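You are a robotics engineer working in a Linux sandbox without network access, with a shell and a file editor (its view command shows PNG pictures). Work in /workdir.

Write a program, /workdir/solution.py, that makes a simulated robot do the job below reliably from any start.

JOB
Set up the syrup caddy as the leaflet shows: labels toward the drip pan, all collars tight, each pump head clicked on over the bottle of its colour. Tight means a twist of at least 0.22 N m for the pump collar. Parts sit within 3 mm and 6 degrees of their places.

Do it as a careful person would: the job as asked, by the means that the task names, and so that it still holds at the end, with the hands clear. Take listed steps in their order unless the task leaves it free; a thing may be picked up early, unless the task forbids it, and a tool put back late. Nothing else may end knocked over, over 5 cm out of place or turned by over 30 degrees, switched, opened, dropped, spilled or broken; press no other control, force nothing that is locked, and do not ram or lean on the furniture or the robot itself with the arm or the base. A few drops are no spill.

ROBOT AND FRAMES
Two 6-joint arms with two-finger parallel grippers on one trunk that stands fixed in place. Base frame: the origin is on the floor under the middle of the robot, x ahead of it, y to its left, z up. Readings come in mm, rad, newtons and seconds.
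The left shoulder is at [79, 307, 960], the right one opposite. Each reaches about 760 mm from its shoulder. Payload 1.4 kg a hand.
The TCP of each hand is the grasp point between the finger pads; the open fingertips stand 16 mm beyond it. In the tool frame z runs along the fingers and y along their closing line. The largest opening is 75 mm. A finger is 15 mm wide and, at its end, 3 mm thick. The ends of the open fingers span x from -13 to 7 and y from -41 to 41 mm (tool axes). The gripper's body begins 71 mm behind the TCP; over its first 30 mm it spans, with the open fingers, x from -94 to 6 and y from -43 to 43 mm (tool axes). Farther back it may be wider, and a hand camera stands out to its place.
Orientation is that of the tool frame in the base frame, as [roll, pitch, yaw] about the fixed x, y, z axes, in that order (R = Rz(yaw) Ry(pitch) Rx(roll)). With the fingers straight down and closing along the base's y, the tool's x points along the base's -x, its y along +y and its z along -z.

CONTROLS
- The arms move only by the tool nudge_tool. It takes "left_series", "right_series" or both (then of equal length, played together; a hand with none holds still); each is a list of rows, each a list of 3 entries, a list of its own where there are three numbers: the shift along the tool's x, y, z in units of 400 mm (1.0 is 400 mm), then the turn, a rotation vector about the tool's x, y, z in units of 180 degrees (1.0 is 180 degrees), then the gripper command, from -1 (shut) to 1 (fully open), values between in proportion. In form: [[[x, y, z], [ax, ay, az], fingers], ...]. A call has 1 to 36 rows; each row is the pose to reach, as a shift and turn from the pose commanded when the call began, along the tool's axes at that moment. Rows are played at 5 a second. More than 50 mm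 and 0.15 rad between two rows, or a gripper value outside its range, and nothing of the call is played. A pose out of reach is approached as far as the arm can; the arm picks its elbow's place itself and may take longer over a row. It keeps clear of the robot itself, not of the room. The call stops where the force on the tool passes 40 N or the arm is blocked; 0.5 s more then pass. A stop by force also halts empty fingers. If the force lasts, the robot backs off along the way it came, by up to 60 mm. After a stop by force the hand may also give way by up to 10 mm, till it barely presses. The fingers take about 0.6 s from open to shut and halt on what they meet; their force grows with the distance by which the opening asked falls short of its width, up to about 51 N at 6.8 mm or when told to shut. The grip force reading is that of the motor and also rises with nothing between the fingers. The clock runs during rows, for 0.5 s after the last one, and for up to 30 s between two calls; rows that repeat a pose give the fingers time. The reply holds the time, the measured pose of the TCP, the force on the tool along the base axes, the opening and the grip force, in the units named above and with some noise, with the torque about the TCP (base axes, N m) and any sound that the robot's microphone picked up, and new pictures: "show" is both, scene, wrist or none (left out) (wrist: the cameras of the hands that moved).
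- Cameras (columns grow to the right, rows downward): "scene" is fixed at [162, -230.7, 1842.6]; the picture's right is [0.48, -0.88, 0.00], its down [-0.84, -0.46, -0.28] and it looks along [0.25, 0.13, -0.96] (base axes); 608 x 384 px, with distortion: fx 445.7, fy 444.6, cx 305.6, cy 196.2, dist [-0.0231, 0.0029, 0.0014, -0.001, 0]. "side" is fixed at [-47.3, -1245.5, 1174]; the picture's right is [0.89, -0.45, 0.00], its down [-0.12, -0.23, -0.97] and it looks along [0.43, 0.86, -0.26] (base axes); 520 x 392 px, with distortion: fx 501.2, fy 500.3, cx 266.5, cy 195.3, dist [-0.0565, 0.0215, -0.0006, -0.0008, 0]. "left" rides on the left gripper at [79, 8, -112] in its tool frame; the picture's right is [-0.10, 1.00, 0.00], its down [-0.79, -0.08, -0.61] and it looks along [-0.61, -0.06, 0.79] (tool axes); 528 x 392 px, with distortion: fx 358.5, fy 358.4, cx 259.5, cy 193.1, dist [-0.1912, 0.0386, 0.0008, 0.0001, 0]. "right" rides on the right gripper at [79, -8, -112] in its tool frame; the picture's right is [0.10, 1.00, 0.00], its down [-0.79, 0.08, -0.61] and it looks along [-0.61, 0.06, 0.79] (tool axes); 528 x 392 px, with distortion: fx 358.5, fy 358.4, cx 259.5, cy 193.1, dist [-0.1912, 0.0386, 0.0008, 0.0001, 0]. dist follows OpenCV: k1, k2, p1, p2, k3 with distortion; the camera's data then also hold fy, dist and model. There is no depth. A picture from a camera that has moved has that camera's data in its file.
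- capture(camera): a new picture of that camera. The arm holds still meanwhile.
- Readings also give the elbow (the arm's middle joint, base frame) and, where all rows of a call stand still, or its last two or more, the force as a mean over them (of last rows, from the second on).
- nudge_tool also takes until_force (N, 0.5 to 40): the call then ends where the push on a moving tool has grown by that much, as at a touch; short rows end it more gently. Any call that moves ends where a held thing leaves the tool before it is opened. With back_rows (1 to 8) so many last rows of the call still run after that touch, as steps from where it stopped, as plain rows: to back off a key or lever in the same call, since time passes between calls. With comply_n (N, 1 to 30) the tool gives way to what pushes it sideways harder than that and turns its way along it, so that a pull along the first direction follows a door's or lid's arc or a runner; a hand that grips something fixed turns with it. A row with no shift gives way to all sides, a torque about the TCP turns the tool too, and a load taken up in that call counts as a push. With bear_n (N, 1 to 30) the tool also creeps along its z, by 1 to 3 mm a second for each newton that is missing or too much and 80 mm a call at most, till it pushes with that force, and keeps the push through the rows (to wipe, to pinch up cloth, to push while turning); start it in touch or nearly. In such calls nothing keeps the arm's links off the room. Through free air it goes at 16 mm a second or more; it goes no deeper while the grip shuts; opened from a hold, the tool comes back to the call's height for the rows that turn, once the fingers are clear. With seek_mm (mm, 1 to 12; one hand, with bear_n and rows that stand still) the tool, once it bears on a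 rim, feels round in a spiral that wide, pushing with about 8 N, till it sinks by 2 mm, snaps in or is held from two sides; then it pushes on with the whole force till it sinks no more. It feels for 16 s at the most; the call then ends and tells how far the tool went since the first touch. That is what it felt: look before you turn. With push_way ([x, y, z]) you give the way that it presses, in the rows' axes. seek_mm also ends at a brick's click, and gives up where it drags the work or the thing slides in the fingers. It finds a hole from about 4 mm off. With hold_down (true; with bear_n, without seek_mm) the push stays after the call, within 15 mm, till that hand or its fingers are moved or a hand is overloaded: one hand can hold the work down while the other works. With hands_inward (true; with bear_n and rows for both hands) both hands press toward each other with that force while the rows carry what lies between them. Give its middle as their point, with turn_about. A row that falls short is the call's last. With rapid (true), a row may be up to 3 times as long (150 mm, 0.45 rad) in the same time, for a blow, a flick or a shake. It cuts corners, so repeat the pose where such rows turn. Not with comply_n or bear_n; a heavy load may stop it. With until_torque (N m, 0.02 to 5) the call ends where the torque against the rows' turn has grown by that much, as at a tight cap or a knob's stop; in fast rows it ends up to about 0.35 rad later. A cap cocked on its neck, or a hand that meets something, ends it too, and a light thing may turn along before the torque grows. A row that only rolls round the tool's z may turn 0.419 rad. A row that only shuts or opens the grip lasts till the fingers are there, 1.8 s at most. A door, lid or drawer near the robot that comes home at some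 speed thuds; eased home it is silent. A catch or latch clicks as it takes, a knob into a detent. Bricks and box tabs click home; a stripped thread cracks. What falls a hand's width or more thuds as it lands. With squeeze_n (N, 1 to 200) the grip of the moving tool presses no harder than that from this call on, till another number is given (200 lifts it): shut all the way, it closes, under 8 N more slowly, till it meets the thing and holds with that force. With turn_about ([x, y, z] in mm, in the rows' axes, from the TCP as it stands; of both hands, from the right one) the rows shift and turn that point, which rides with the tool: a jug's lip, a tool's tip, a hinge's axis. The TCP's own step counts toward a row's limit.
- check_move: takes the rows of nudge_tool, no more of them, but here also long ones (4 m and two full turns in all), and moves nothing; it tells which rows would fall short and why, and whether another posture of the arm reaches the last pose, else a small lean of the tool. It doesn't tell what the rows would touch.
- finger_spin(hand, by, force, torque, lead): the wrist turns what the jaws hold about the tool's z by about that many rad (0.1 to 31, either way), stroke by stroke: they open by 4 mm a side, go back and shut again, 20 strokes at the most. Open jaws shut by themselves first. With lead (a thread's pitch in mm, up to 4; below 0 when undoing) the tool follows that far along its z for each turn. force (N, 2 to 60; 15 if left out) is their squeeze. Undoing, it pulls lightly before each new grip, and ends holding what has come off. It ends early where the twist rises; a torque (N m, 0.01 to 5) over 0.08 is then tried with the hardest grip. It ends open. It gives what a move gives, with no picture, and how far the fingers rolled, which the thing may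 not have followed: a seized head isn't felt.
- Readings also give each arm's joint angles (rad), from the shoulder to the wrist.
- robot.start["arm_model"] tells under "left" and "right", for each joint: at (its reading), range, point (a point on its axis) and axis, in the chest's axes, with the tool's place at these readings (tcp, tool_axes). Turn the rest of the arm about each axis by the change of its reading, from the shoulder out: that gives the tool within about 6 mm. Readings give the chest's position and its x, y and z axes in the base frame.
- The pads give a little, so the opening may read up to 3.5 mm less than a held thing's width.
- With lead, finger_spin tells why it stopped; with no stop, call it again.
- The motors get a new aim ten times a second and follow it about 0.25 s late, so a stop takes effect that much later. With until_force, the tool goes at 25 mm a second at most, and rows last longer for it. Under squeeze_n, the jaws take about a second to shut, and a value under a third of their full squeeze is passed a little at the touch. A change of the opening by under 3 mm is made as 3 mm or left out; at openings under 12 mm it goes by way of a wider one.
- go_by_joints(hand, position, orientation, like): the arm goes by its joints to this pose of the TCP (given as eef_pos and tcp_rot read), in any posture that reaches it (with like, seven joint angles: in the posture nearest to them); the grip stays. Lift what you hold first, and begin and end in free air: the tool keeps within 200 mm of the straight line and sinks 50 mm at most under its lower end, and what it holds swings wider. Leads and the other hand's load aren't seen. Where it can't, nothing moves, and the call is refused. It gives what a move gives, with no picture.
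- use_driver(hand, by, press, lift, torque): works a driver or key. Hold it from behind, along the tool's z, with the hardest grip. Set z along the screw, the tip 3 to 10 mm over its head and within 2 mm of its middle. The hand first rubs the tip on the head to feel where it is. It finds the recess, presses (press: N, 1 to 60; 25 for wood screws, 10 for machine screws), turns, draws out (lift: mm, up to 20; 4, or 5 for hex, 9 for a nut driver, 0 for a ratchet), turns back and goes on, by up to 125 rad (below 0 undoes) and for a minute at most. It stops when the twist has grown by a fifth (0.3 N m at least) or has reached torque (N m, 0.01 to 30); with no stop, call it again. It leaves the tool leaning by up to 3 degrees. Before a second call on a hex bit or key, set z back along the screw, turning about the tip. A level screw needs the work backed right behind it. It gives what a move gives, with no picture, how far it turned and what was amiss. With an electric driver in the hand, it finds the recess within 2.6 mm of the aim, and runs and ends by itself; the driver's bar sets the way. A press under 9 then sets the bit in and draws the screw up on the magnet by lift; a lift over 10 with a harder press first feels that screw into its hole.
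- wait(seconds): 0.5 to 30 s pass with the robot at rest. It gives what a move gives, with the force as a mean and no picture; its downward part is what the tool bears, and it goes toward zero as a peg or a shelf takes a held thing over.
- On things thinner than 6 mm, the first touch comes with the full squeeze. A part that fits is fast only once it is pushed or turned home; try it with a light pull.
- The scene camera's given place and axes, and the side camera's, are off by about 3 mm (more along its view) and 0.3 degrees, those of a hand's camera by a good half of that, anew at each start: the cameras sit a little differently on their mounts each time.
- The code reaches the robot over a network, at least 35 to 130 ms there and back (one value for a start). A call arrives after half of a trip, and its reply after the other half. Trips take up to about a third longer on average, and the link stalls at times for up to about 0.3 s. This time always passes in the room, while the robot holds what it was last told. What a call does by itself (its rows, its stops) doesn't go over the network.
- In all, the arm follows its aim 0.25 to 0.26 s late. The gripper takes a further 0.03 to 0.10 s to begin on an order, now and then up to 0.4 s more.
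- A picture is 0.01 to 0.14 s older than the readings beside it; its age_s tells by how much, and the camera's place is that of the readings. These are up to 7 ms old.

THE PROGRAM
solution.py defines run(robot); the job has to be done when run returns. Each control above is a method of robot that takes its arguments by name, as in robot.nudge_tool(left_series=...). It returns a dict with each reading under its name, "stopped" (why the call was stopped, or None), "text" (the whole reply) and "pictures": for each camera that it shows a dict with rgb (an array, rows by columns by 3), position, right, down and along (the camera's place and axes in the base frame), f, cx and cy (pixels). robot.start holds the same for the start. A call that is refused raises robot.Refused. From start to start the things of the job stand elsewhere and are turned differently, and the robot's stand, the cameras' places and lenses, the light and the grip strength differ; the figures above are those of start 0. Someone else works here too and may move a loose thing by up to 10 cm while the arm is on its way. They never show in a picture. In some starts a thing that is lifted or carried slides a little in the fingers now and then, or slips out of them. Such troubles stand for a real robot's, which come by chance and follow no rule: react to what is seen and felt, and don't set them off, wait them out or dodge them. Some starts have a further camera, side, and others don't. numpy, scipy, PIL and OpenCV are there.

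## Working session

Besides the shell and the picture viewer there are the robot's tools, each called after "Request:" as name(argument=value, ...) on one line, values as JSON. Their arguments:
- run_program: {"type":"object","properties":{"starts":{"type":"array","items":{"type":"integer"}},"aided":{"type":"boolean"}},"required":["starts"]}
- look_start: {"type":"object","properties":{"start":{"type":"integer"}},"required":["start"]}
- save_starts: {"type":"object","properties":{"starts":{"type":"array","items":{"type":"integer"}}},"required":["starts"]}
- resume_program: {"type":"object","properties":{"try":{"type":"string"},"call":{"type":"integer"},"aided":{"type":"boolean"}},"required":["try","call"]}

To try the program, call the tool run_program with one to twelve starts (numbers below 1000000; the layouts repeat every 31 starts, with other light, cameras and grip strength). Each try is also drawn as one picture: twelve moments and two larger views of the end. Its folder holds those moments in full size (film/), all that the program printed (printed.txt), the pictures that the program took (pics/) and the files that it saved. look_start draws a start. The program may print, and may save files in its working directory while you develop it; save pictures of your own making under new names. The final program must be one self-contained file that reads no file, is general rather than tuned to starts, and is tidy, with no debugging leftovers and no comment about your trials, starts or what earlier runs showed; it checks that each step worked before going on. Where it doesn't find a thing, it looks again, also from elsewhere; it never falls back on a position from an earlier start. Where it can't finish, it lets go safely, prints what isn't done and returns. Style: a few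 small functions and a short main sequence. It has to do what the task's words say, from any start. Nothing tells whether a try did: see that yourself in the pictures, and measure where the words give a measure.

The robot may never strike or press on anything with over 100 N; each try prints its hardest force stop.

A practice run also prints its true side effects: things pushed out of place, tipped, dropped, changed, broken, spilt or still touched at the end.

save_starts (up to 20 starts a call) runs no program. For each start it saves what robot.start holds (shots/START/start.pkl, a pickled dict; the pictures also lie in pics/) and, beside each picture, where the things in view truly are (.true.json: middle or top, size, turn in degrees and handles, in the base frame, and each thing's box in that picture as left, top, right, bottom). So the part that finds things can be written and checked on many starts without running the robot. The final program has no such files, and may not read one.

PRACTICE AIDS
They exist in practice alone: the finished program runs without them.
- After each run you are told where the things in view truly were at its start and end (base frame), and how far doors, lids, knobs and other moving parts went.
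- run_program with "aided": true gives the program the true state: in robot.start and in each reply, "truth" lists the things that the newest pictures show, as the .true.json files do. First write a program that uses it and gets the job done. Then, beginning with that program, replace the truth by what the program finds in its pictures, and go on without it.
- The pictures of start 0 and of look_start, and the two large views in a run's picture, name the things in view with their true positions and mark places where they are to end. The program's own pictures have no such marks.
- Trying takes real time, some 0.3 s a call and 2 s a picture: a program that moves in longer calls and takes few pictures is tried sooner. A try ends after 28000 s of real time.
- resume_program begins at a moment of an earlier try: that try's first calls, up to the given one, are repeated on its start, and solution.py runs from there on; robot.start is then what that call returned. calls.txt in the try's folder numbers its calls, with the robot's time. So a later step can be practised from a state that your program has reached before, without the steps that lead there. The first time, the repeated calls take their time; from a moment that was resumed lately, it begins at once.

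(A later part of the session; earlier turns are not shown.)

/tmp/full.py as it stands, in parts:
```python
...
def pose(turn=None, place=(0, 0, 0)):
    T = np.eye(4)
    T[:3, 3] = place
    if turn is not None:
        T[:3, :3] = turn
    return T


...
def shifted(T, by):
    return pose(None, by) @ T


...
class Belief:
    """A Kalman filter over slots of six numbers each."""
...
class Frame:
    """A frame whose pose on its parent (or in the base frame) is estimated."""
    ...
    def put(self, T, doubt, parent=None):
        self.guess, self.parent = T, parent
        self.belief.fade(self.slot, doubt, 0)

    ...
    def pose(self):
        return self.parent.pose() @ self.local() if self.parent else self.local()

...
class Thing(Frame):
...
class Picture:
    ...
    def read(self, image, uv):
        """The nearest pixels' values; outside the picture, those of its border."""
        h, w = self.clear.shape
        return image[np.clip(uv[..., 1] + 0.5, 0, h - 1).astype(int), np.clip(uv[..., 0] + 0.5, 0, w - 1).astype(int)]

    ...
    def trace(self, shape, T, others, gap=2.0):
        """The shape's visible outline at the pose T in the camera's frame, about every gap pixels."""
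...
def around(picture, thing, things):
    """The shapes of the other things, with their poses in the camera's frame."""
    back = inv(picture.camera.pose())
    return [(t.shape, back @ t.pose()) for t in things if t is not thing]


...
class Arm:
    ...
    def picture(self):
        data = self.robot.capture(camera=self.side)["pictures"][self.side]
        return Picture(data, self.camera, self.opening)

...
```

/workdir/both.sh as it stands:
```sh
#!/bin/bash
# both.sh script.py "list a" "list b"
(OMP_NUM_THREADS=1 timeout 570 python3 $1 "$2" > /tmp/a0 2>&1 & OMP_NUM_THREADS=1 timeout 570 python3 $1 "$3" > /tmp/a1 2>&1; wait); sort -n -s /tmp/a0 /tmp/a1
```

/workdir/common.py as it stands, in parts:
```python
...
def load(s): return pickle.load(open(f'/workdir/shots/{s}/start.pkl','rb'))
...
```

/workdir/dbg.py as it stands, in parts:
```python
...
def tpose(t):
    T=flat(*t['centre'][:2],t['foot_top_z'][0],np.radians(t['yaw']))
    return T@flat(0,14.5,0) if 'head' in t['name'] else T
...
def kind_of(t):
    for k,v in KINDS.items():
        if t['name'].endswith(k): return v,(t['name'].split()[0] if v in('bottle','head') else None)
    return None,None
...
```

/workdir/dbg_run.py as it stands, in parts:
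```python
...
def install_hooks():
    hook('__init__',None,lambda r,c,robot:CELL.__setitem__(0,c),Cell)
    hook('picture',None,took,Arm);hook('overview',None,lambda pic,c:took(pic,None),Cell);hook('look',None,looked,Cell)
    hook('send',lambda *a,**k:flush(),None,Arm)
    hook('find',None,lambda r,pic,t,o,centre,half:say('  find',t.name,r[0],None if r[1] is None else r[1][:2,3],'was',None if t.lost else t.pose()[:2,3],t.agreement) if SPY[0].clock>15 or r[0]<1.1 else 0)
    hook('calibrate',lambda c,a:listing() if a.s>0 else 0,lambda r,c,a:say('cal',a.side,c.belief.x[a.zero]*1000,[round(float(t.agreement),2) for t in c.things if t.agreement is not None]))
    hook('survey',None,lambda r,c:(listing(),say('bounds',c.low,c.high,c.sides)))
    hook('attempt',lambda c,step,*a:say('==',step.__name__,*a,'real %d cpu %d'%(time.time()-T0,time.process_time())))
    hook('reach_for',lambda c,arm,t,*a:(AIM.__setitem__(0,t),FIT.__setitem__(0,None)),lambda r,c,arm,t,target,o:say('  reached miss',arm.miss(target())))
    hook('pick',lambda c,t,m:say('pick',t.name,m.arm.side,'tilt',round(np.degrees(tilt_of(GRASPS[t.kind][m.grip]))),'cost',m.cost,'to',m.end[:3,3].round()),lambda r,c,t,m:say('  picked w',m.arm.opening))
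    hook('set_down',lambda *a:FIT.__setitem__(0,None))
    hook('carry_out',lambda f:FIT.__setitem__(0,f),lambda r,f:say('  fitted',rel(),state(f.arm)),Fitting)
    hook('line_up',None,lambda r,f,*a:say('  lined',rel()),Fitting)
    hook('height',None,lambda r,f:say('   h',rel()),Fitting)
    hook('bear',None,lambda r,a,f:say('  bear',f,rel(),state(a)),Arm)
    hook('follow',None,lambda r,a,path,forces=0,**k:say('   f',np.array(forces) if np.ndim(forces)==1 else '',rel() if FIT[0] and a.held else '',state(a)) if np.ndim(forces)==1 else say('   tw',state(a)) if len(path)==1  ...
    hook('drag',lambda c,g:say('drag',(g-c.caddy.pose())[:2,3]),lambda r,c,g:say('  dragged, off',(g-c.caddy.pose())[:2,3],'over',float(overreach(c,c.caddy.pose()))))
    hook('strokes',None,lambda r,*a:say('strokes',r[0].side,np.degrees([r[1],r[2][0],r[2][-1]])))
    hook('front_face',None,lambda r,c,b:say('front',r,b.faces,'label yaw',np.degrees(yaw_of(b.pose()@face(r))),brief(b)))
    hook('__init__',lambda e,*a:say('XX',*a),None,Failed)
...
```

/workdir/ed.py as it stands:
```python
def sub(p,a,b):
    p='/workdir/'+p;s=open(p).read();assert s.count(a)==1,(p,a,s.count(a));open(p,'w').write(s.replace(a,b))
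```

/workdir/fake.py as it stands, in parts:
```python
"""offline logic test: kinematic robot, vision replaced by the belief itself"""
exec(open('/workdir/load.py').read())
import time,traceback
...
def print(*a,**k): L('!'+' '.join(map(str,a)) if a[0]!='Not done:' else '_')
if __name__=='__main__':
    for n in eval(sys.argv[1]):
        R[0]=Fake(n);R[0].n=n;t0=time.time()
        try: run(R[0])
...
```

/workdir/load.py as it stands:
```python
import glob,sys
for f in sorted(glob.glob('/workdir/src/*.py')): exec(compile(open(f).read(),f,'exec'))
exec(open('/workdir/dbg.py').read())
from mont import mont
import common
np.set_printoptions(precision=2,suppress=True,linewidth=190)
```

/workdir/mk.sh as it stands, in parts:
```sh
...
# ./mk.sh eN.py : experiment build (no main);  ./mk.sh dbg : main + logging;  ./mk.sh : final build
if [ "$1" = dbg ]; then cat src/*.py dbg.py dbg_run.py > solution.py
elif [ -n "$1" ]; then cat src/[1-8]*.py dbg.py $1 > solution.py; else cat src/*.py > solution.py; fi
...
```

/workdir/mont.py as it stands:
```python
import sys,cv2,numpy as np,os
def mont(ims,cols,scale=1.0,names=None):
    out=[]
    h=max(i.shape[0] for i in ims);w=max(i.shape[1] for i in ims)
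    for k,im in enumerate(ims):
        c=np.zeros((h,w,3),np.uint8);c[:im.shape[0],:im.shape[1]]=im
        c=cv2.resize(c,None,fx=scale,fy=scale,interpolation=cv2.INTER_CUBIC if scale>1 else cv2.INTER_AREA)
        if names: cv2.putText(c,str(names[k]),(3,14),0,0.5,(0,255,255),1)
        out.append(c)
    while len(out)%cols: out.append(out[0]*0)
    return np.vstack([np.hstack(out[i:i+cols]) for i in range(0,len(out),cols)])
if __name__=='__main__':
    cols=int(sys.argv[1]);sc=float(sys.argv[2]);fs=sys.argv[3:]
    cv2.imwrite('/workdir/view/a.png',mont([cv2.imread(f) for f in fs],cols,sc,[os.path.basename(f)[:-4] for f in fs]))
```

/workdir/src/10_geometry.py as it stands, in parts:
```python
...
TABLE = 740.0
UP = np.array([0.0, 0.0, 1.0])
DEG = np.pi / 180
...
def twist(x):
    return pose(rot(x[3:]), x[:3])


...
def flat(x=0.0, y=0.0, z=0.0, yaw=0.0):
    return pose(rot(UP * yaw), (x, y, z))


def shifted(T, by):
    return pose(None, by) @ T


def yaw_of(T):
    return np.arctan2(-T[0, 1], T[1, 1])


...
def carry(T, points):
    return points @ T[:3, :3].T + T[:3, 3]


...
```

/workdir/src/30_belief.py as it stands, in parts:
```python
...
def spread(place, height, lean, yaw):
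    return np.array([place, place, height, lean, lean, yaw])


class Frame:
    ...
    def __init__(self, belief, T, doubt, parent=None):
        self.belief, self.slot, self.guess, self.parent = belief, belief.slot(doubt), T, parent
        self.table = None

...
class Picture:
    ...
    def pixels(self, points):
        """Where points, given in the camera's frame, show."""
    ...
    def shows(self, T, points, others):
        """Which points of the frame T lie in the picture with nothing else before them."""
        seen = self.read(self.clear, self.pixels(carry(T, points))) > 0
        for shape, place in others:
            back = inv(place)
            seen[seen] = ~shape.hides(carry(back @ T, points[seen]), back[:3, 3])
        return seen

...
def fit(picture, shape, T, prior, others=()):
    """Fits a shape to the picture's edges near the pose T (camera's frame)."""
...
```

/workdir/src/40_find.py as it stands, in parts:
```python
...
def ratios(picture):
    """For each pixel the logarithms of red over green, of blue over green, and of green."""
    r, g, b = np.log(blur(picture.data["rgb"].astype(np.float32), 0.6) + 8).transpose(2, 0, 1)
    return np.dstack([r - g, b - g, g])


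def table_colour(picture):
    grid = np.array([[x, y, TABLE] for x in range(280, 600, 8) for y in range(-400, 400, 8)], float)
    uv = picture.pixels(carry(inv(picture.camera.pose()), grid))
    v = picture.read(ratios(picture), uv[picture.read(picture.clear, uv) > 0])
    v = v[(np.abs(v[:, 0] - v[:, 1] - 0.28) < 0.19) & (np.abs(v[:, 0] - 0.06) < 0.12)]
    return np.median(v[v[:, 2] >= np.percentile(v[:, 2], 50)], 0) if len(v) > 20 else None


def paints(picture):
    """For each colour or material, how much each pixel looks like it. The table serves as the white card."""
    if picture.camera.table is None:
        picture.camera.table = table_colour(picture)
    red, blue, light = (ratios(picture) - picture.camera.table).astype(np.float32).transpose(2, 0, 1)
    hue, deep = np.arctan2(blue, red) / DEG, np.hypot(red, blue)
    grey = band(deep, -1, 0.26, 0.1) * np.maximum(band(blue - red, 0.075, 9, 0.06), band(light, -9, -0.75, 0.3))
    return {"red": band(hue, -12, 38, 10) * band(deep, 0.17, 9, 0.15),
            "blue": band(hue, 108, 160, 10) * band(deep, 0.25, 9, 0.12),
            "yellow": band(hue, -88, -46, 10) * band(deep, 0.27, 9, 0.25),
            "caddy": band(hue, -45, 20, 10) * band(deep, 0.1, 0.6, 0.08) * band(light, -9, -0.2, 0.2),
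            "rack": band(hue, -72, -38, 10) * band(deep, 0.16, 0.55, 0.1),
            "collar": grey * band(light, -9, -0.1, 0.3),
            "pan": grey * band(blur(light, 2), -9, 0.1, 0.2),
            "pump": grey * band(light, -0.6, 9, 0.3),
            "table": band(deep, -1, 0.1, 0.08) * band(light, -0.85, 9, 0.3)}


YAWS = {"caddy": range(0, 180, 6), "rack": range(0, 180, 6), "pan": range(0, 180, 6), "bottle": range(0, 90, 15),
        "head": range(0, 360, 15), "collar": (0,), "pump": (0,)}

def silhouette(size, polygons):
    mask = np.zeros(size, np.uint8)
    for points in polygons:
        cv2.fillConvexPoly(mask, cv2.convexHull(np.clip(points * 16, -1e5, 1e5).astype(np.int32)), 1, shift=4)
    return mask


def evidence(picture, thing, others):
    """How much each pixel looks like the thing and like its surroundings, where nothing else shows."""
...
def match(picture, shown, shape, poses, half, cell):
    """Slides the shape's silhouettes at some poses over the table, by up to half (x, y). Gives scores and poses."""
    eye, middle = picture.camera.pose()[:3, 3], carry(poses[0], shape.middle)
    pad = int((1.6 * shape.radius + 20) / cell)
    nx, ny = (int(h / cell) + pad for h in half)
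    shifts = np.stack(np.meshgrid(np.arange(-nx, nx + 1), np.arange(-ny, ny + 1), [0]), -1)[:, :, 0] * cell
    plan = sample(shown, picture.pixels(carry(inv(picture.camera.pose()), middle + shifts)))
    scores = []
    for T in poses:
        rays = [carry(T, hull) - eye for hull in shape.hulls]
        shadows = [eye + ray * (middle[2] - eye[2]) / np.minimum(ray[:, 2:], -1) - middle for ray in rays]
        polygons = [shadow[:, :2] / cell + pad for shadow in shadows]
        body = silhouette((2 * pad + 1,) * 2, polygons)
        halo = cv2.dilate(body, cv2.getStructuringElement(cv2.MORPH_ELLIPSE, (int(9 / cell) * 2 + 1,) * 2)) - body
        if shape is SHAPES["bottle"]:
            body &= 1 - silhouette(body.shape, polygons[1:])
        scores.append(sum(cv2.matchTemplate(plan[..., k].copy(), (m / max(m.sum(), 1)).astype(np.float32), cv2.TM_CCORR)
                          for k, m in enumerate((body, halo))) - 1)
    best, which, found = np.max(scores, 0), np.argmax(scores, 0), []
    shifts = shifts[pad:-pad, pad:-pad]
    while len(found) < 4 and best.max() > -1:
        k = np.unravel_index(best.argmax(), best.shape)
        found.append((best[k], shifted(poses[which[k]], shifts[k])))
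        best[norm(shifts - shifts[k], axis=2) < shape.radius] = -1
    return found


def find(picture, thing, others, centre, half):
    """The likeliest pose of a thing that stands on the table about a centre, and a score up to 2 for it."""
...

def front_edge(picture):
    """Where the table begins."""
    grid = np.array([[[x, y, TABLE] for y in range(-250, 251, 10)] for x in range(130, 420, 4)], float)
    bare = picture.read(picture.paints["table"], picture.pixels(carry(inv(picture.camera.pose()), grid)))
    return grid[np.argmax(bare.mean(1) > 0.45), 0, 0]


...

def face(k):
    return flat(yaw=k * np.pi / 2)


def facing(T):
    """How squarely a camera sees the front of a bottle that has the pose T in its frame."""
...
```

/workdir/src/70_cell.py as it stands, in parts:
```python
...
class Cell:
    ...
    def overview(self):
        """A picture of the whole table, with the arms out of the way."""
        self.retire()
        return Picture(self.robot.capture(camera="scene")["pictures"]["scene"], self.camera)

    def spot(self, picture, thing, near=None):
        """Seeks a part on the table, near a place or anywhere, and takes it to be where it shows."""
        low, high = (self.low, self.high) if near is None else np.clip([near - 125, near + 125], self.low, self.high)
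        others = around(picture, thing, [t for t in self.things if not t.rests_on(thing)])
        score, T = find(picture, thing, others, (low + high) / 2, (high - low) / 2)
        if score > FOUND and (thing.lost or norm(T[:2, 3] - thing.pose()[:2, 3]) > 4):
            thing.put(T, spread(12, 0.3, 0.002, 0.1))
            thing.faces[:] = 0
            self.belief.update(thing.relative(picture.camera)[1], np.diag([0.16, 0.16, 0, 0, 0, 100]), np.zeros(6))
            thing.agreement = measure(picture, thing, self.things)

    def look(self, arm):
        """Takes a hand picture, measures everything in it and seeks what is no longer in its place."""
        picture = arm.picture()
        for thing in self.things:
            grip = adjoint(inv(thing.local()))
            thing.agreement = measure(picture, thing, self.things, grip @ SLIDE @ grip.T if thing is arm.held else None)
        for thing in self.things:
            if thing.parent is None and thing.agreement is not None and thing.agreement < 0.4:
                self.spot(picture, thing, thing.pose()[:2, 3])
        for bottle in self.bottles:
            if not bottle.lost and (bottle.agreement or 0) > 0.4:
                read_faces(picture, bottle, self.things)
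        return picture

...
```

View /workdir/view/a.png

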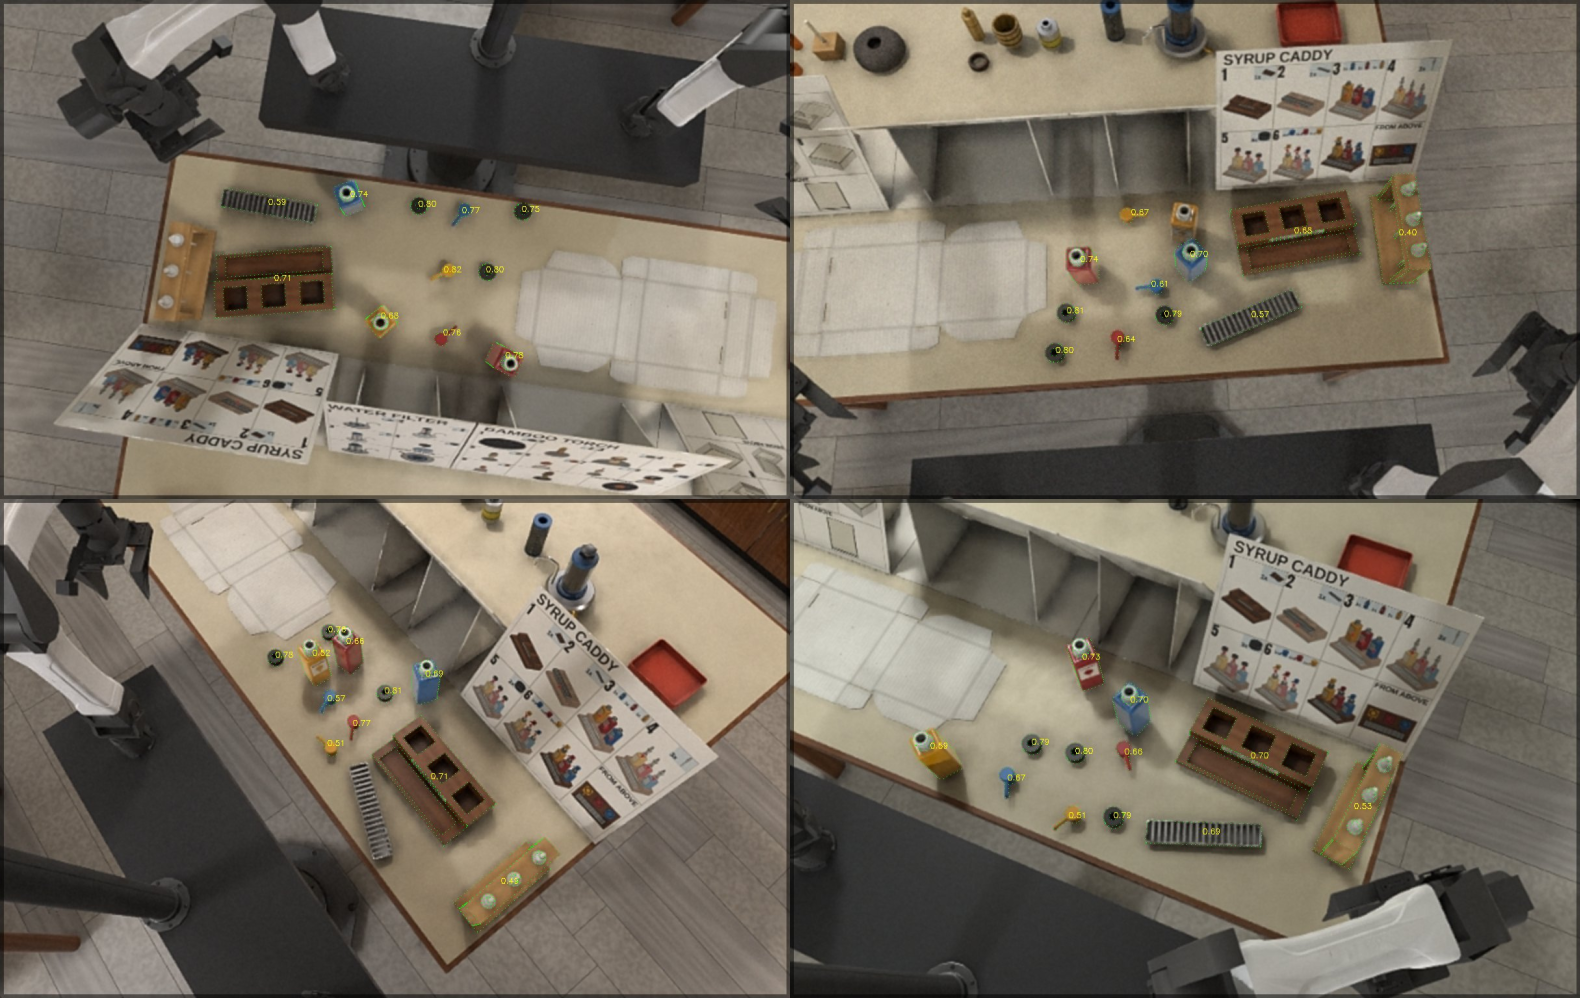

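```bash
cd /workdir && cat > t32.py <<'E'
"""find() scores on saved pictures: true hit (colour/agreement) and the best false alternative"""
exec(open('/workdir/load.py').read())
def picture_of(d,which='post'):
    B=Belief();S=d[which];cam=Frame(B,S['cam'],np.ones(6));cam.table=d['post']['table'];pic=Picture(d['data'],cam)
    if S['side']:
        cam.local=lambda:S['mount'];cam.pose=lambda:S['cam'];pic=Picture(d['data'],cam,S['opening'])
    return B,pic
def scores(pic,t,others,low,high):
    got=[];f=fit;m=match
    r=find(pic,t,others,(low+high)/2,(high-low)/2);return r
if __name__=='__main__':
  for s in eval(sys.argv[1]):
    fs=sorted(glob.glob('runs/018_start%d/o/*.pkl'%s))[:6]
    tr=[x for x in pickle.load(open(fs[0],'rb'))['truth'] if kind_of(x)[0] and kind_of(x)[0]!='pump']
    for f in fs:
        d=pickle.load(open(f,'rb'));B,pic=picture_of(d);S=d['post'];out=[]
        off=np.median([T[:3,3]-min((tpose(x) for x in tr if kind_of(x)==(k,c)),key=lambda P:norm(P[:3,3]-T[:3,3]))[:3,3] for k,c,T,*_ in S['things'] if k not in('pump','rack')],0)*[1,1,0]
        ts=[]
        for x in tr:
            t=Thing(B,*kind_of(x));c=[T for k,col,T,*_ in S['things'] if (k,col)==kind_of(x) and norm(T[:2,3]-tpose(x)[:2,3])<25]
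            t.put(c[0] if c else shifted(tpose(x),off),np.ones(6));ts.append(t)
        for t in ts:
            T=inv(pic.camera.pose())@t.pose();oth=around(pic,t,ts);share=pic.trace(t.shape,T,oth)[3]
            if share<.7 or T[2,3]<50: continue
            sc,P=find(pic,t,oth,(S['low']+S['high'])/2,(S['high']-S['low'])/2);ok=P is not None and norm(P[:2,3]-t.pose()[:2,3])<12
            fs_,Q=find(pic,t,around(pic,None,ts),(S['low']+S['high'])/2,(S['high']-S['low'])/2)
            out.append('%s%s:%.2f%s'%((t.colour or '')[:1],t.kind[:2],sc,'' if ok else 'X')+('(f%.2f)'%fs_ if fs_>.75 else ''))
        print(s,(S['side'] or 'scene')[0],*out,flush=True)
E
python3 - <<'E'
from ed import sub
sub('src/40_find.py','''    scores = []
    for T in poses:''','''    plan[..., 0] = cv2.morphologyEx(plan[..., 0], cv2.MORPH_CLOSE, disc(8 / cell))
    scores = []
    for T in poses:''')
sub('src/40_find.py','cv2.getStructuringElement(cv2.MORPH_ELLIPSE, (int(9 / cell) * 2 + 1,) * 2)','disc(9 / cell)')
sub('src/40_find.py','''def silhouette(''','''def disc(radius):
    return cv2.getStructuringElement(cv2.MORPH_ELLIPSE, (int(radius) * 2 + 1,) * 2)


def silhouette(''')
E
./both.sh t32.py "[2,4,6,8,13,14]" "[16,21,27,30,22,11]"
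```

```text
2 s ca:1.39 ybo:1.12 rbo:1.37 bbo:1.51 pa:1.27(f0.94) co:1.44 yhe:1.28 co:1.52 rhe:1.17 co:1.50 bhe:1.35
2 l ca:1.12 pa:1.34
2 l co:1.72 yhe:1.45 co:1.70 rhe:1.53 bhe:1.34
2 r ca:0.93X rbo:1.02 co:1.72 co:1.76
2 r ca:1.05 ybo:1.29 co:1.54 co:1.73 co:1.77 bhe:1.65
4 s ca:1.33 ybo:1.17 rbo:1.41 bbo:1.26 pa:1.30 co:1.48 yhe:1.26 co:1.51 rhe:1.35 co:1.58 bhe:1.42
4 l ca:0.96X
4 l bbo:0.00X rhe:1.62 bhe:1.72
4 r ca:0.99X bbo:0.70X rhe:1.63
4 r ca:1.19 co:1.57 yhe:1.53 co:1.68 co:1.79
6 s ca:1.50 ybo:1.19 rbo:1.53 bbo:1.30 pa:1.28(f0.82) co:1.51(f0.80) yhe:1.37 co:1.50(f0.80) rhe:1.35 co:1.42(f0.80) bhe:1.37
6 l ca:0.64X
6 l rbo:0.68X bbo:1.34 co:1.68
6 r ca:0.76X yhe:1.43 co:1.69
6 r ca:1.12 ybo:1.27 bbo:1.20 rhe:1.66
8 s ca:1.27 ybo:1.27 rbo:1.46 bbo:1.31 pa:1.51(f1.18) co:1.60(f0.94) yhe:1.22 co:1.63(f0.94) rhe:1.40 co:1.62(f0.94) bhe:1.41
8 l ca:1.00
8 l rbo:1.26 co:1.69 yhe:1.60 co:1.60 co:1.66 bhe:1.61
8 r ca:1.22 bbo:0.93 rhe:1.65
8 r ca:0.84X bbo:1.36 co:1.75 yhe:1.50 co:1.79 rhe:1.51 co:1.72
11 s ca:1.30 ybo:1.42 rbo:1.34 bbo:1.07 pa:1.35(f1.01) co:1.52(f0.80) yhe:1.25 co:1.54(f0.80) rhe:1.46 co:1.62(f0.80) bhe:1.44
11 l ca:1.16 pa:1.15
11 l ybo:0.92 rbo:0.00X bbo:0.00X yhe:1.45 co:1.68 bhe:1.37
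11 r ca:1.17 ybo:0.82X co:1.66(f0.85)
11 r ca:1.16 yhe:1.52 co:1.64 rhe:1.68 co:1.78
13 s ca:1.60 ybo:1.37 rbo:1.36 bbo:1.45 pa:1.29(f0.78) co:1.58 yhe:1.40 co:1.65 rhe:1.33 co:1.60 bhe:1.49
13 l ca:1.59 pa:1.50(f0.77)
13 l ybo:0.80X rbo:0.00X rhe:1.59 co:1.60 bhe:1.69
13 r ca:1.52 rbo:1.28 co:1.72
13 r ca:1.53 bbo:1.36
14 s ca:1.28 ybo:1.40 rbo:1.46 bbo:1.23 pa:1.49 co:1.61 yhe:1.11 co:1.29 rhe:1.41 co:1.38 bhe:1.27
14 l ca:1.15
14 l bbo:1.34 co:1.70 rhe:1.22 bhe:1.53
14 r ca:0.85X rbo:1.16 rhe:1.46
14 r ca:1.04 ybo:1.18 co:1.75 rhe:1.50 bhe:1.27
16 s ca:1.32 ybo:0.00X rbo:1.48 bbo:1.22 pa:1.40(f0.96) co:1.58(f0.77) yhe:1.36 co:1.61(f0.77) rhe:1.37 co:1.49(f0.77) bhe:1.34
16 l ca:1.06
16 l rbo:1.39 pa:1.24 yhe:1.24 co:1.69 rhe:1.71 co:1.71
16 r ca:1.20 ybo:1.19 bbo:1.44
16 r ybo:0.72 bbo:1.22 co:1.75 rhe:1.21 co:1.59 bhe:1.29
16 s ca:1.30 ybo:0.00X rbo:1.48 bbo:1.20 pa:1.37(f0.92) co:1.60 yhe:1.34 co:1.60 rhe:1.39 co:1.50 bhe:1.36
21 s ca:1.56 ybo:1.43 rbo:1.43 bbo:1.16 pa:1.16(f0.84) co:1.63(f0.79) yhe:1.08 co:1.64(f0.79) rhe:1.41 co:1.45(f0.79) bhe:1.53
21 l ca:1.57 ybo:0.91
21 l rbo:0.00X bbo:0.00X co:1.69
21 r ca:1.52 rbo:1.37 yhe:0.87 co:1.73
21 r ca:1.38 ybo:1.11 yhe:1.19 co:1.76
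22 s ca:1.40 ybo:1.18 rbo:1.26 bbo:1.40 pa:1.49(f0.78) co:1.59 yhe:1.33 co:1.61 rhe:1.31 co:1.68 bhe:1.31
22 l ca:1.24X
22 l ybo:1.05 rbo:0.00X co:1.80 rhe:1.60
22 r ca:0.00X rbo:0.00X pa:0.00X rhe:1.34
22 r ca:0.00X bbo:0.00X pa:0.00X co:1.25 bhe:1.12
27 s ca:1.44 ybo:1.09 rbo:1.39 bbo:1.31 pa:0.90 co:1.50 yhe:1.20 co:1.34 rhe:1.56 co:1.63 bhe:1.26
27 l ca:0.91X bbo:1.33
27 l ybo:0.00X rbo:0.00X co:1.73 rhe:1.78 co:1.66 bhe:1.68
27 r ca:0.75X yhe:1.46 rhe:1.66 bhe:1.49
27 r co:1.67 yhe:1.47 rhe:1.75 co:1.79 bhe:1.50
27 s ca:1.44 ybo:1.10 rbo:1.40 bbo:1.31 pa:0.92 co:1.48 yhe:1.22 co:1.33 rhe:1.57 co:1.62 bhe:1.22
30 s ca:1.24 ybo:1.04 rbo:1.21 bbo:1.15 pa:1.11 co:1.37(f0.92) yhe:1.19 co:1.21(f0.92) rhe:1.21 co:1.34(f0.92) bhe:1.39
30 l ca:0.66X
30 l ybo:1.27X bbo:0.00X co:1.63 yhe:1.42 rhe:1.61 co:1.64 bhe:1.57
30 r ca:1.12 ybo:1.34
30 r ca:1.02 yhe:1.34 rhe:1.68
30 s ca:1.23 ybo:1.06 rbo:1.22 bbo:1.15 pa:1.13 co:1.37(f0.93) yhe:1.20 co:1.20(f0.93) rhe:1.20 co:1.35(f0.93) bhe:1.39
```

```bash
cd /workdir && cat > t33.py <<'E'
from t32 import *
COL={'red':(0,0,255),'blue':(255,80,0),'yellow':(0,255,255),'caddy':(30,70,130),'rack':(0,150,255),'collar':(255,0,255),'table':(70,70,70)}
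ims=[]
for s,i in eval(sys.argv[1]):
    f=sorted(glob.glob('runs/018_start%d/o/*.pkl'%s))[i];d=pickle.load(open(f,'rb'));B,pic=picture_of(d)
    P=pic.paints;print(s,i,pic.camera.table)
    st=np.dstack([P[k]*(1.2 if k=='rack' else 1) for k in COL]);im=(np.array(list(COL.values()))[st.argmax(2)]*np.minimum(st.max(2),1)[...,None]).astype(np.uint8)
    ims+=[np.ascontiguousarray(d['data']['rgb'][...,::-1]),im]
cv2.imwrite('view/a.png',mont(ims,4,.66))
E
python3 t33.py "[(16,0),(30,0),(11,2),(22,3),(27,2),(6,1)]"
```

```text
16 0 [ 0.07 -0.18  5.08]
30 0 [ 0.06 -0.09  5.11]
11 2 [ 0.13 -0.21  4.99]
22 3 [ 0.08 -0.13  4.56]
27 2 [ 0.07 -0.16  5.1 ]
6 1 [ 0.09 -0.19  5.  ]
```

View /workdir/view/a.png

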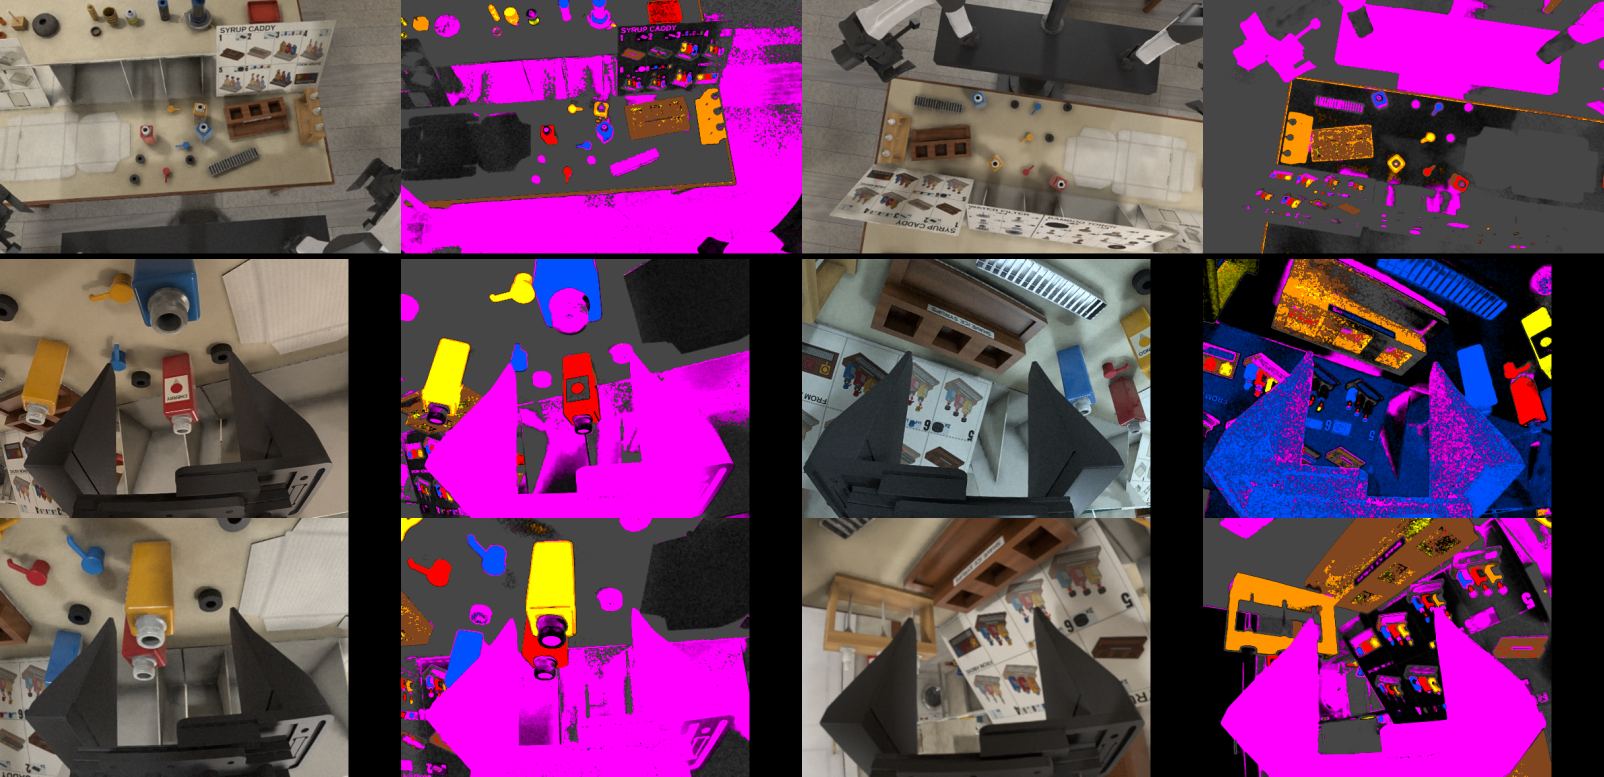

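```bash
cd /workdir && python3 - <<'E'
from ed import sub
p='src/40_find.py'
s=open(p).read()
a=s.index('def table_colour');b=s.index('    red, blue, light =')
s=s[:a]+'''def balance(picture, things):
    """Takes the bare table, where enough of it shows, as the camera's white card."""
    grid = np.array([[x, y, TABLE] for x in range(345, 590, 8) for y in range(-320, 130, 8)], float)
    back = inv(picture.camera.pose())
    grid = grid[picture.shows(back, grid, around(picture, None, things))]
    if len(grid) > 120:
        v = picture.read(ratios(picture), picture.pixels(carry(back, grid)))
        picture.camera.table = np.median(v[v[:, 2] >= np.median(v[:, 2])], 0)


def paints(picture):
    """For each colour or material, how much each pixel looks like it."""
'''+s[b:]
a=s.index('    best, which, found = np.max(scores')
b=s.index('def front_edge')
s=s[:a]+'''    k, i, j = np.unravel_index(np.argmax(scores), np.shape(scores))
    return scores[k][i, j], shifted(poses[k], shifts[pad + i, pad + j])


def find(picture, thing, others, low, high):
    """The likeliest pose of a thing that stands on the table between two corners, and a score up to 2 for it."""
    shown, shape, back = evidence(picture, thing, others), thing.shape, inv(picture.camera.pose())

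    def turned(place):
        return [flat(*place, TABLE, yaw * DEG) for yaw in YAWS[thing.kind]]

    tile = min(20 * (picture.camera.pose()[2, 3] - TABLE) / shape.middle[2], 200)
    xs, ys = (np.linspace(a, b, int((b - a) / tile) * 2 + 3) for a, b in zip(low, high))
    half, rough, found = (xs[1] - xs[0], ys[1] - ys[0]), [], [(0, None)]
    for x in xs[1::2]:
        for y in ys[1::2]:
            corners = np.array([[x + i * half[0], y + j * half[1], TABLE] for i in (-1, 0, 1) for j in (-1, 0, 1)])
            if picture.shows(back, corners + UP * shape.middle[2], ()).any():
                rough.append(match(picture, shown, shape, turned((x, y)), half, 4))
    for score, T in sorted(rough, key=lambda v: -v[0])[:3]:
        score, T = match(picture, shown, shape, turned(T[:2, 3]), (15, 15), 3 if shape.radius > 100 else 1.5)
        for T in (T, T @ face(2))[:1 + (thing.kind == "caddy")]:
            fitted = fit(picture, shape, back @ T, np.diag(spread(2.5, 0.2, 0.002, 0.07) ** 2), others)
            if fitted and score > 0.2:
                T = T @ twist(fitted.twist)
                found.append((score + fitted.agreement, flat(*T[:2, 3], TABLE, yaw_of(T))))
    return max(found, key=lambda v: v[0])


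'''+s[b:]
s=s.replace('''by up to half (x, y). Gives scores and poses."""''','''by up to half (x, y); gives the best match."""''')
s=s.replace('''def face(k):
    return flat(yaw=k * np.pi / 2)


''','').replace('face(','quarter(')
s=s.replace('pad = int((1.6 * shape.radius + 20) / cell)','pad = int((shape.radius + 1.5 * shape.middle[2] + 15) / cell)')
open(p,'w').write(s)
sub('src/10_geometry.py','''def shifted(''','''def quarter(turns):
    return flat(yaw=turns * np.pi / 2)


def shifted(''')
sub('src/30_belief.py','self.table = None','self.table = np.array([0.07, -0.17, 5.05])')
import re
for f in ('src/80_steps.py','src/90_main.py','fake.py','dbg_run.py'):
    s=open(f).read();s=re.sub(r'(?<![_a-z])face\(','quarter(',s);open(f,'w').write(s)
p='src/70_cell.py'
sub(p,'''        return Picture(self.robot.capture(camera="scene")["pictures"]["scene"], self.camera)
''','''        picture = Picture(self.robot.capture(camera="scene")["pictures"]["scene"], self.camera)
        balance(picture, self.things)
        return picture
''')
sub(p,'others, (low + high) / 2, (high - low) / 2)','others, low, high)')
sub(p,'''        for thing in self.things:
            if thing.parent is None and''','''        balance(picture, self.things)
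        for thing in self.things:
            if thing.parent is None and''')
sub(p,'''> 0.42:
''','''> 0.42:
                balance(picture, cell.things)
''')
sub('dbg_run.py','lambda r,pic,t,o,centre,half','lambda r,pic,t,*a')
s=open('t32.py').read()
s=s.replace("(S['low']+S['high'])/2,(S['high']-S['low'])/2","S['low'],S['high']").replace("        for t in ts:\n","        balance(pic,ts if S['side'] else []);t0=time.process_time()\n        for t in ts:\n").replace("('(f%.2f)'%fs_ if fs_>.75 else '')","('(f%.2f %s)'%(fs_,Q[:2,3].astype(int)) if fs_>.8 else '')").replace("*out,flush","*out,'%.1fs'%((time.process_time()-t0)/max(len(out),1)/2),flush")
s=s.replace("[:6]","[:5]").replace("""    tr=[x for x in pickle.load(open(fs[0],'rb'))['truth'] if kind_of(x)[0] and kind_of(x)[0]!='pump']""","""    tr=[x for x in pickle.load(open(fs[0],'rb'))['truth'] if kind_of(x)[0] and kind_of(x)[0]!='pump'];TB={}
    if not any(kind_of(x)[0]=='rack' for x in tr):
        ps=np.array([x['centre'] for x in pickle.load(open(fs[0],'rb'))['truth'] if kind_of(x)[0]=='pump']);v=ps[ps[:,0].argmax()]-ps[ps[:,0].argmin()];tr.append(dict(name='rack',centre=ps.mean(0),foot_top_z=[740],yaw=np.degrees(np.arctan2(v[1],v[0]))))""")
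s=s.replace("        balance(pic,","        pic.camera.table=TB.get(S['side'],np.array([0.07,-0.17,5.05]));balance(pic,").replace(";t0=time",";TB[S['side']]=pic.camera.table;t0=time")
open('t32.py','w').write(s)
E
./both.sh t32.py "[2,4,6,8,13,14]" "[16,21,27,30,22,11]"
```

```text
2 s ca:1.38 ybo:1.12 rbo:1.36 bbo:1.52 pa:1.29(f0.82 [ 682 -300]) co:1.40 yhe:1.30 co:1.47 rhe:1.19 co:1.46 bhe:1.34 ra:1.18 0.4s
2 l ca:0.90X pa:1.32 0.7s
2 l co:1.72 yhe:1.47 co:1.71 rhe:1.53 bhe:1.34 0.2s
2 r ca:1.00X rbo:1.16 co:1.72 co:1.75 0.4s
2 r ca:1.05 ybo:1.31 co:1.53(f1.14 [432  12]) co:1.74(f1.14 [432  12]) co:1.76(f1.14 [432  12]) bhe:1.65(f1.09 [426 180]) 0.3s
4 s ca:1.33 ybo:1.18 rbo:1.42 bbo:1.25 pa:1.29 co:1.49(f0.82 [332 563]) yhe:1.25 co:1.48(f0.82 [332 563]) rhe:1.35 co:1.56(f0.82 [332 563]) bhe:1.39 ra:1.03 0.5s
4 l ca:1.18X 1.1s
4 l bbo:1.34 rhe:1.63(f1.14 [439 308]) bhe:1.73(f1.14 [439 308]) 0.3s
4 r ca:0.92X bbo:1.13 rhe:1.63(f1.02 [422  76]) 0.6s
4 r ca:1.19 co:1.58 yhe:1.52 co:1.68 co:1.79 0.3s
6 s ca:1.53 ybo:1.13 rbo:1.53 bbo:1.32 pa:1.30 co:1.54(f0.84 [632   0]) yhe:1.40 co:1.55(f0.84 [632   0]) rhe:1.36 co:1.40(f0.84 [632   0]) bhe:1.36 ra:1.20 0.5s
6 l ca:0.73X ra:0.97 1.4s
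6 l rbo:1.35 bbo:1.52 co:1.69 0.4s
6 r ca:1.17 yhe:1.43 co:1.70 0.4s
6 r ca:1.12 ybo:1.23 bbo:1.18 rhe:1.64 0.6s
8 s ca:1.28 ybo:1.27 rbo:1.48 bbo:1.31 pa:1.52(f1.21 [198  33]) co:1.58(f0.94 [ 320 -492]) yhe:1.28 co:1.63(f0.94 [ 320 -492]) rhe:1.40 co:1.62(f0.94 [ 320 -492]) bhe:1.41 ra:1.20 0.5s
8 l ca:1.07X ra:1.11 1.9s
8 l rbo:1.32 co:1.69 yhe:1.60(f1.06 [309 126]) co:1.60 co:1.66 bhe:1.62(f1.06 [309 126]) 0.2s
8 r ca:1.21 bbo:1.12 rhe:1.65(f1.06 [433 -47]) 0.5s
8 r ca:0.86X bbo:1.39 co:1.76(f1.13 [393  33]) yhe:1.49 co:1.78(f1.13 [393  33]) rhe:1.51 co:1.71(f1.13 [393  33]) 0.4s
11 s ca:1.30 ybo:1.42 rbo:1.36 bbo:1.10 pa:1.29 co:1.55 yhe:1.25 co:1.56 rhe:1.42 co:1.59 bhe:1.43 ra:1.26 0.5s
11 l ca:1.17 pa:1.15 0.8s
11 l ybo:0.90 rbo:1.32 bbo:1.27 yhe:1.45(f0.95 [443 283]) co:1.67 bhe:1.35(f0.95 [443 283]) 0.4s
11 r ca:1.18 ybo:1.24 co:1.64(f1.03 [630 203]) 0.6s
11 r ca:1.16 yhe:1.51(f1.07 [407  15]) co:1.63(f1.14 [391 125]) rhe:1.69(f1.07 [407  15]) co:1.78(f1.14 [391 125]) 0.3s
13 s ca:1.60 ybo:1.37 rbo:1.36 bbo:1.47 pa:1.29 co:1.58 yhe:1.40 co:1.66 rhe:1.34 co:1.61 bhe:1.49 ra:1.10 0.5s
13 l ca:1.58 pa:1.50 0.8s
13 l ybo:1.50 rbo:1.17 rhe:1.59(f1.08 [495 271]) co:1.60 bhe:1.69(f1.08 [495 271]) 0.3s
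13 r ca:1.51 rbo:1.38 co:1.72 0.5s
13 r ca:1.53 bbo:1.44 0.9s
14 s ca:1.29 ybo:1.41 rbo:1.47 bbo:1.24 pa:1.51(f0.90 [ 437 -458]) co:1.60 yhe:1.14 co:1.30 rhe:1.41 co:1.37 bhe:1.28 ra:1.28 0.5s
14 l ca:0.89X 1.1s
14 l bbo:1.49 co:1.73 rhe:1.33 bhe:1.53 0.3s
14 r ca:0.84X rbo:1.23 rhe:1.46(f0.88 [588 129]) 0.6s
14 r ca:1.04 ybo:1.25 co:1.75 rhe:1.51(f0.84 [587 127]) bhe:1.28 0.4s
16 s ca:1.35 ybo:0.86 rbo:1.47 bbo:1.24 pa:1.41 co:1.52 yhe:1.36 co:1.56 rhe:1.39 co:1.50 bhe:1.34 ra:1.12 0.5s
16 l ca:1.09 1.0s
16 l rbo:1.36 pa:1.25 yhe:1.28(f1.10 [362  97]) co:1.69 rhe:1.72(f1.11 [362  97]) co:1.71 0.3s
16 r ca:1.21 ybo:1.19 bbo:1.44 0.7s
16 r ybo:0.74 bbo:1.20 co:1.75 rhe:1.24 co:1.57 bhe:1.30 0.3s
21 s ca:1.59 ybo:1.44(f0.97 [555 103]) rbo:1.43(f0.97 [555 103]) bbo:1.19(f0.97 [555 103]) pa:1.18 co:1.62 yhe:1.12(f0.97 [312 182]) co:1.61 rhe:1.40(f0.97 [312 182]) co:1.46 bhe:1.53(f0.97 [312 182]) ra:1.10 0.5s
21 l ca:1.56 ybo:1.23 0.8s
21 l rbo:1.28 bbo:1.33 co:1.70 0.4s
21 r ca:1.53 rbo:1.36 yhe:0.88 co:1.73 0.5s
21 r ca:1.37 ybo:1.12 yhe:1.19 co:1.75 0.5s
22 s ca:1.43 ybo:1.17 rbo:1.29 bbo:1.41 pa:1.53 co:1.59 yhe:1.34 co:1.61 rhe:1.33 co:1.68 bhe:1.34 ra:1.20 0.5s
22 l ca:1.23X 1.1s
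22 l ybo:1.40 rbo:1.30 co:1.78 rhe:1.60 0.3s
22 r ca:0.84X rbo:1.35 pa:1.36 rhe:1.57 0.6s
22 r ca:1.05 bbo:1.40 pa:1.39(f0.82 [290 243]) co:1.60(f0.81 [441 -85]) bhe:1.53(f0.94 [383 253]) 0.5s
27 s ca:1.47 ybo:1.09 rbo:1.39 bbo:1.34 pa:0.89 co:1.48 yhe:1.22 co:1.34 rhe:1.57 co:1.60 bhe:1.27 ra:1.19 0.4s
27 l ca:0.94X bbo:1.37 0.7s
27 l ybo:1.32 rbo:1.05 co:1.72(f1.10 [516 341]) rhe:1.77(f1.10 [421 198]) co:1.62(f1.10 [516 341]) bhe:1.67(f1.10 [421 198]) 0.2s
27 r ca:0.76X yhe:1.46(f0.91 [351  97]) rhe:1.64(f0.91 [351  97]) bhe:1.49(f0.91 [351  97]) 0.4s
27 r co:1.65(f1.16 [518 132]) yhe:1.47(f1.12 [421 116]) rhe:1.75(f1.12 [421 116]) co:1.76(f1.16 [518 132]) bhe:1.48(f1.12 [421 116]) 0.1s
30 s ca:1.56(f0.91 [ 473 -376]) ybo:1.28 rbo:1.51 bbo:1.32 pa:1.44(f0.90 [215 179]) co:1.57 yhe:1.48 co:1.36 rhe:1.53 co:1.54 bhe:1.53 ra:1.19 0.5s
30 l ca:0.67X ra:1.03 1.6s
30 l ybo:1.35 bbo:1.01 co:1.64 yhe:1.42(f1.01 [271  -5]) rhe:1.60(f1.01 [271  -5]) co:1.64 bhe:1.57(f1.01 [271  -5]) 0.3s
30 r ca:1.15 ybo:1.33 0.6s
30 r ca:1.06 yhe:1.34(f1.04 [543 -19]) rhe:1.67(f1.04 [543 -19]) 0.5s
```

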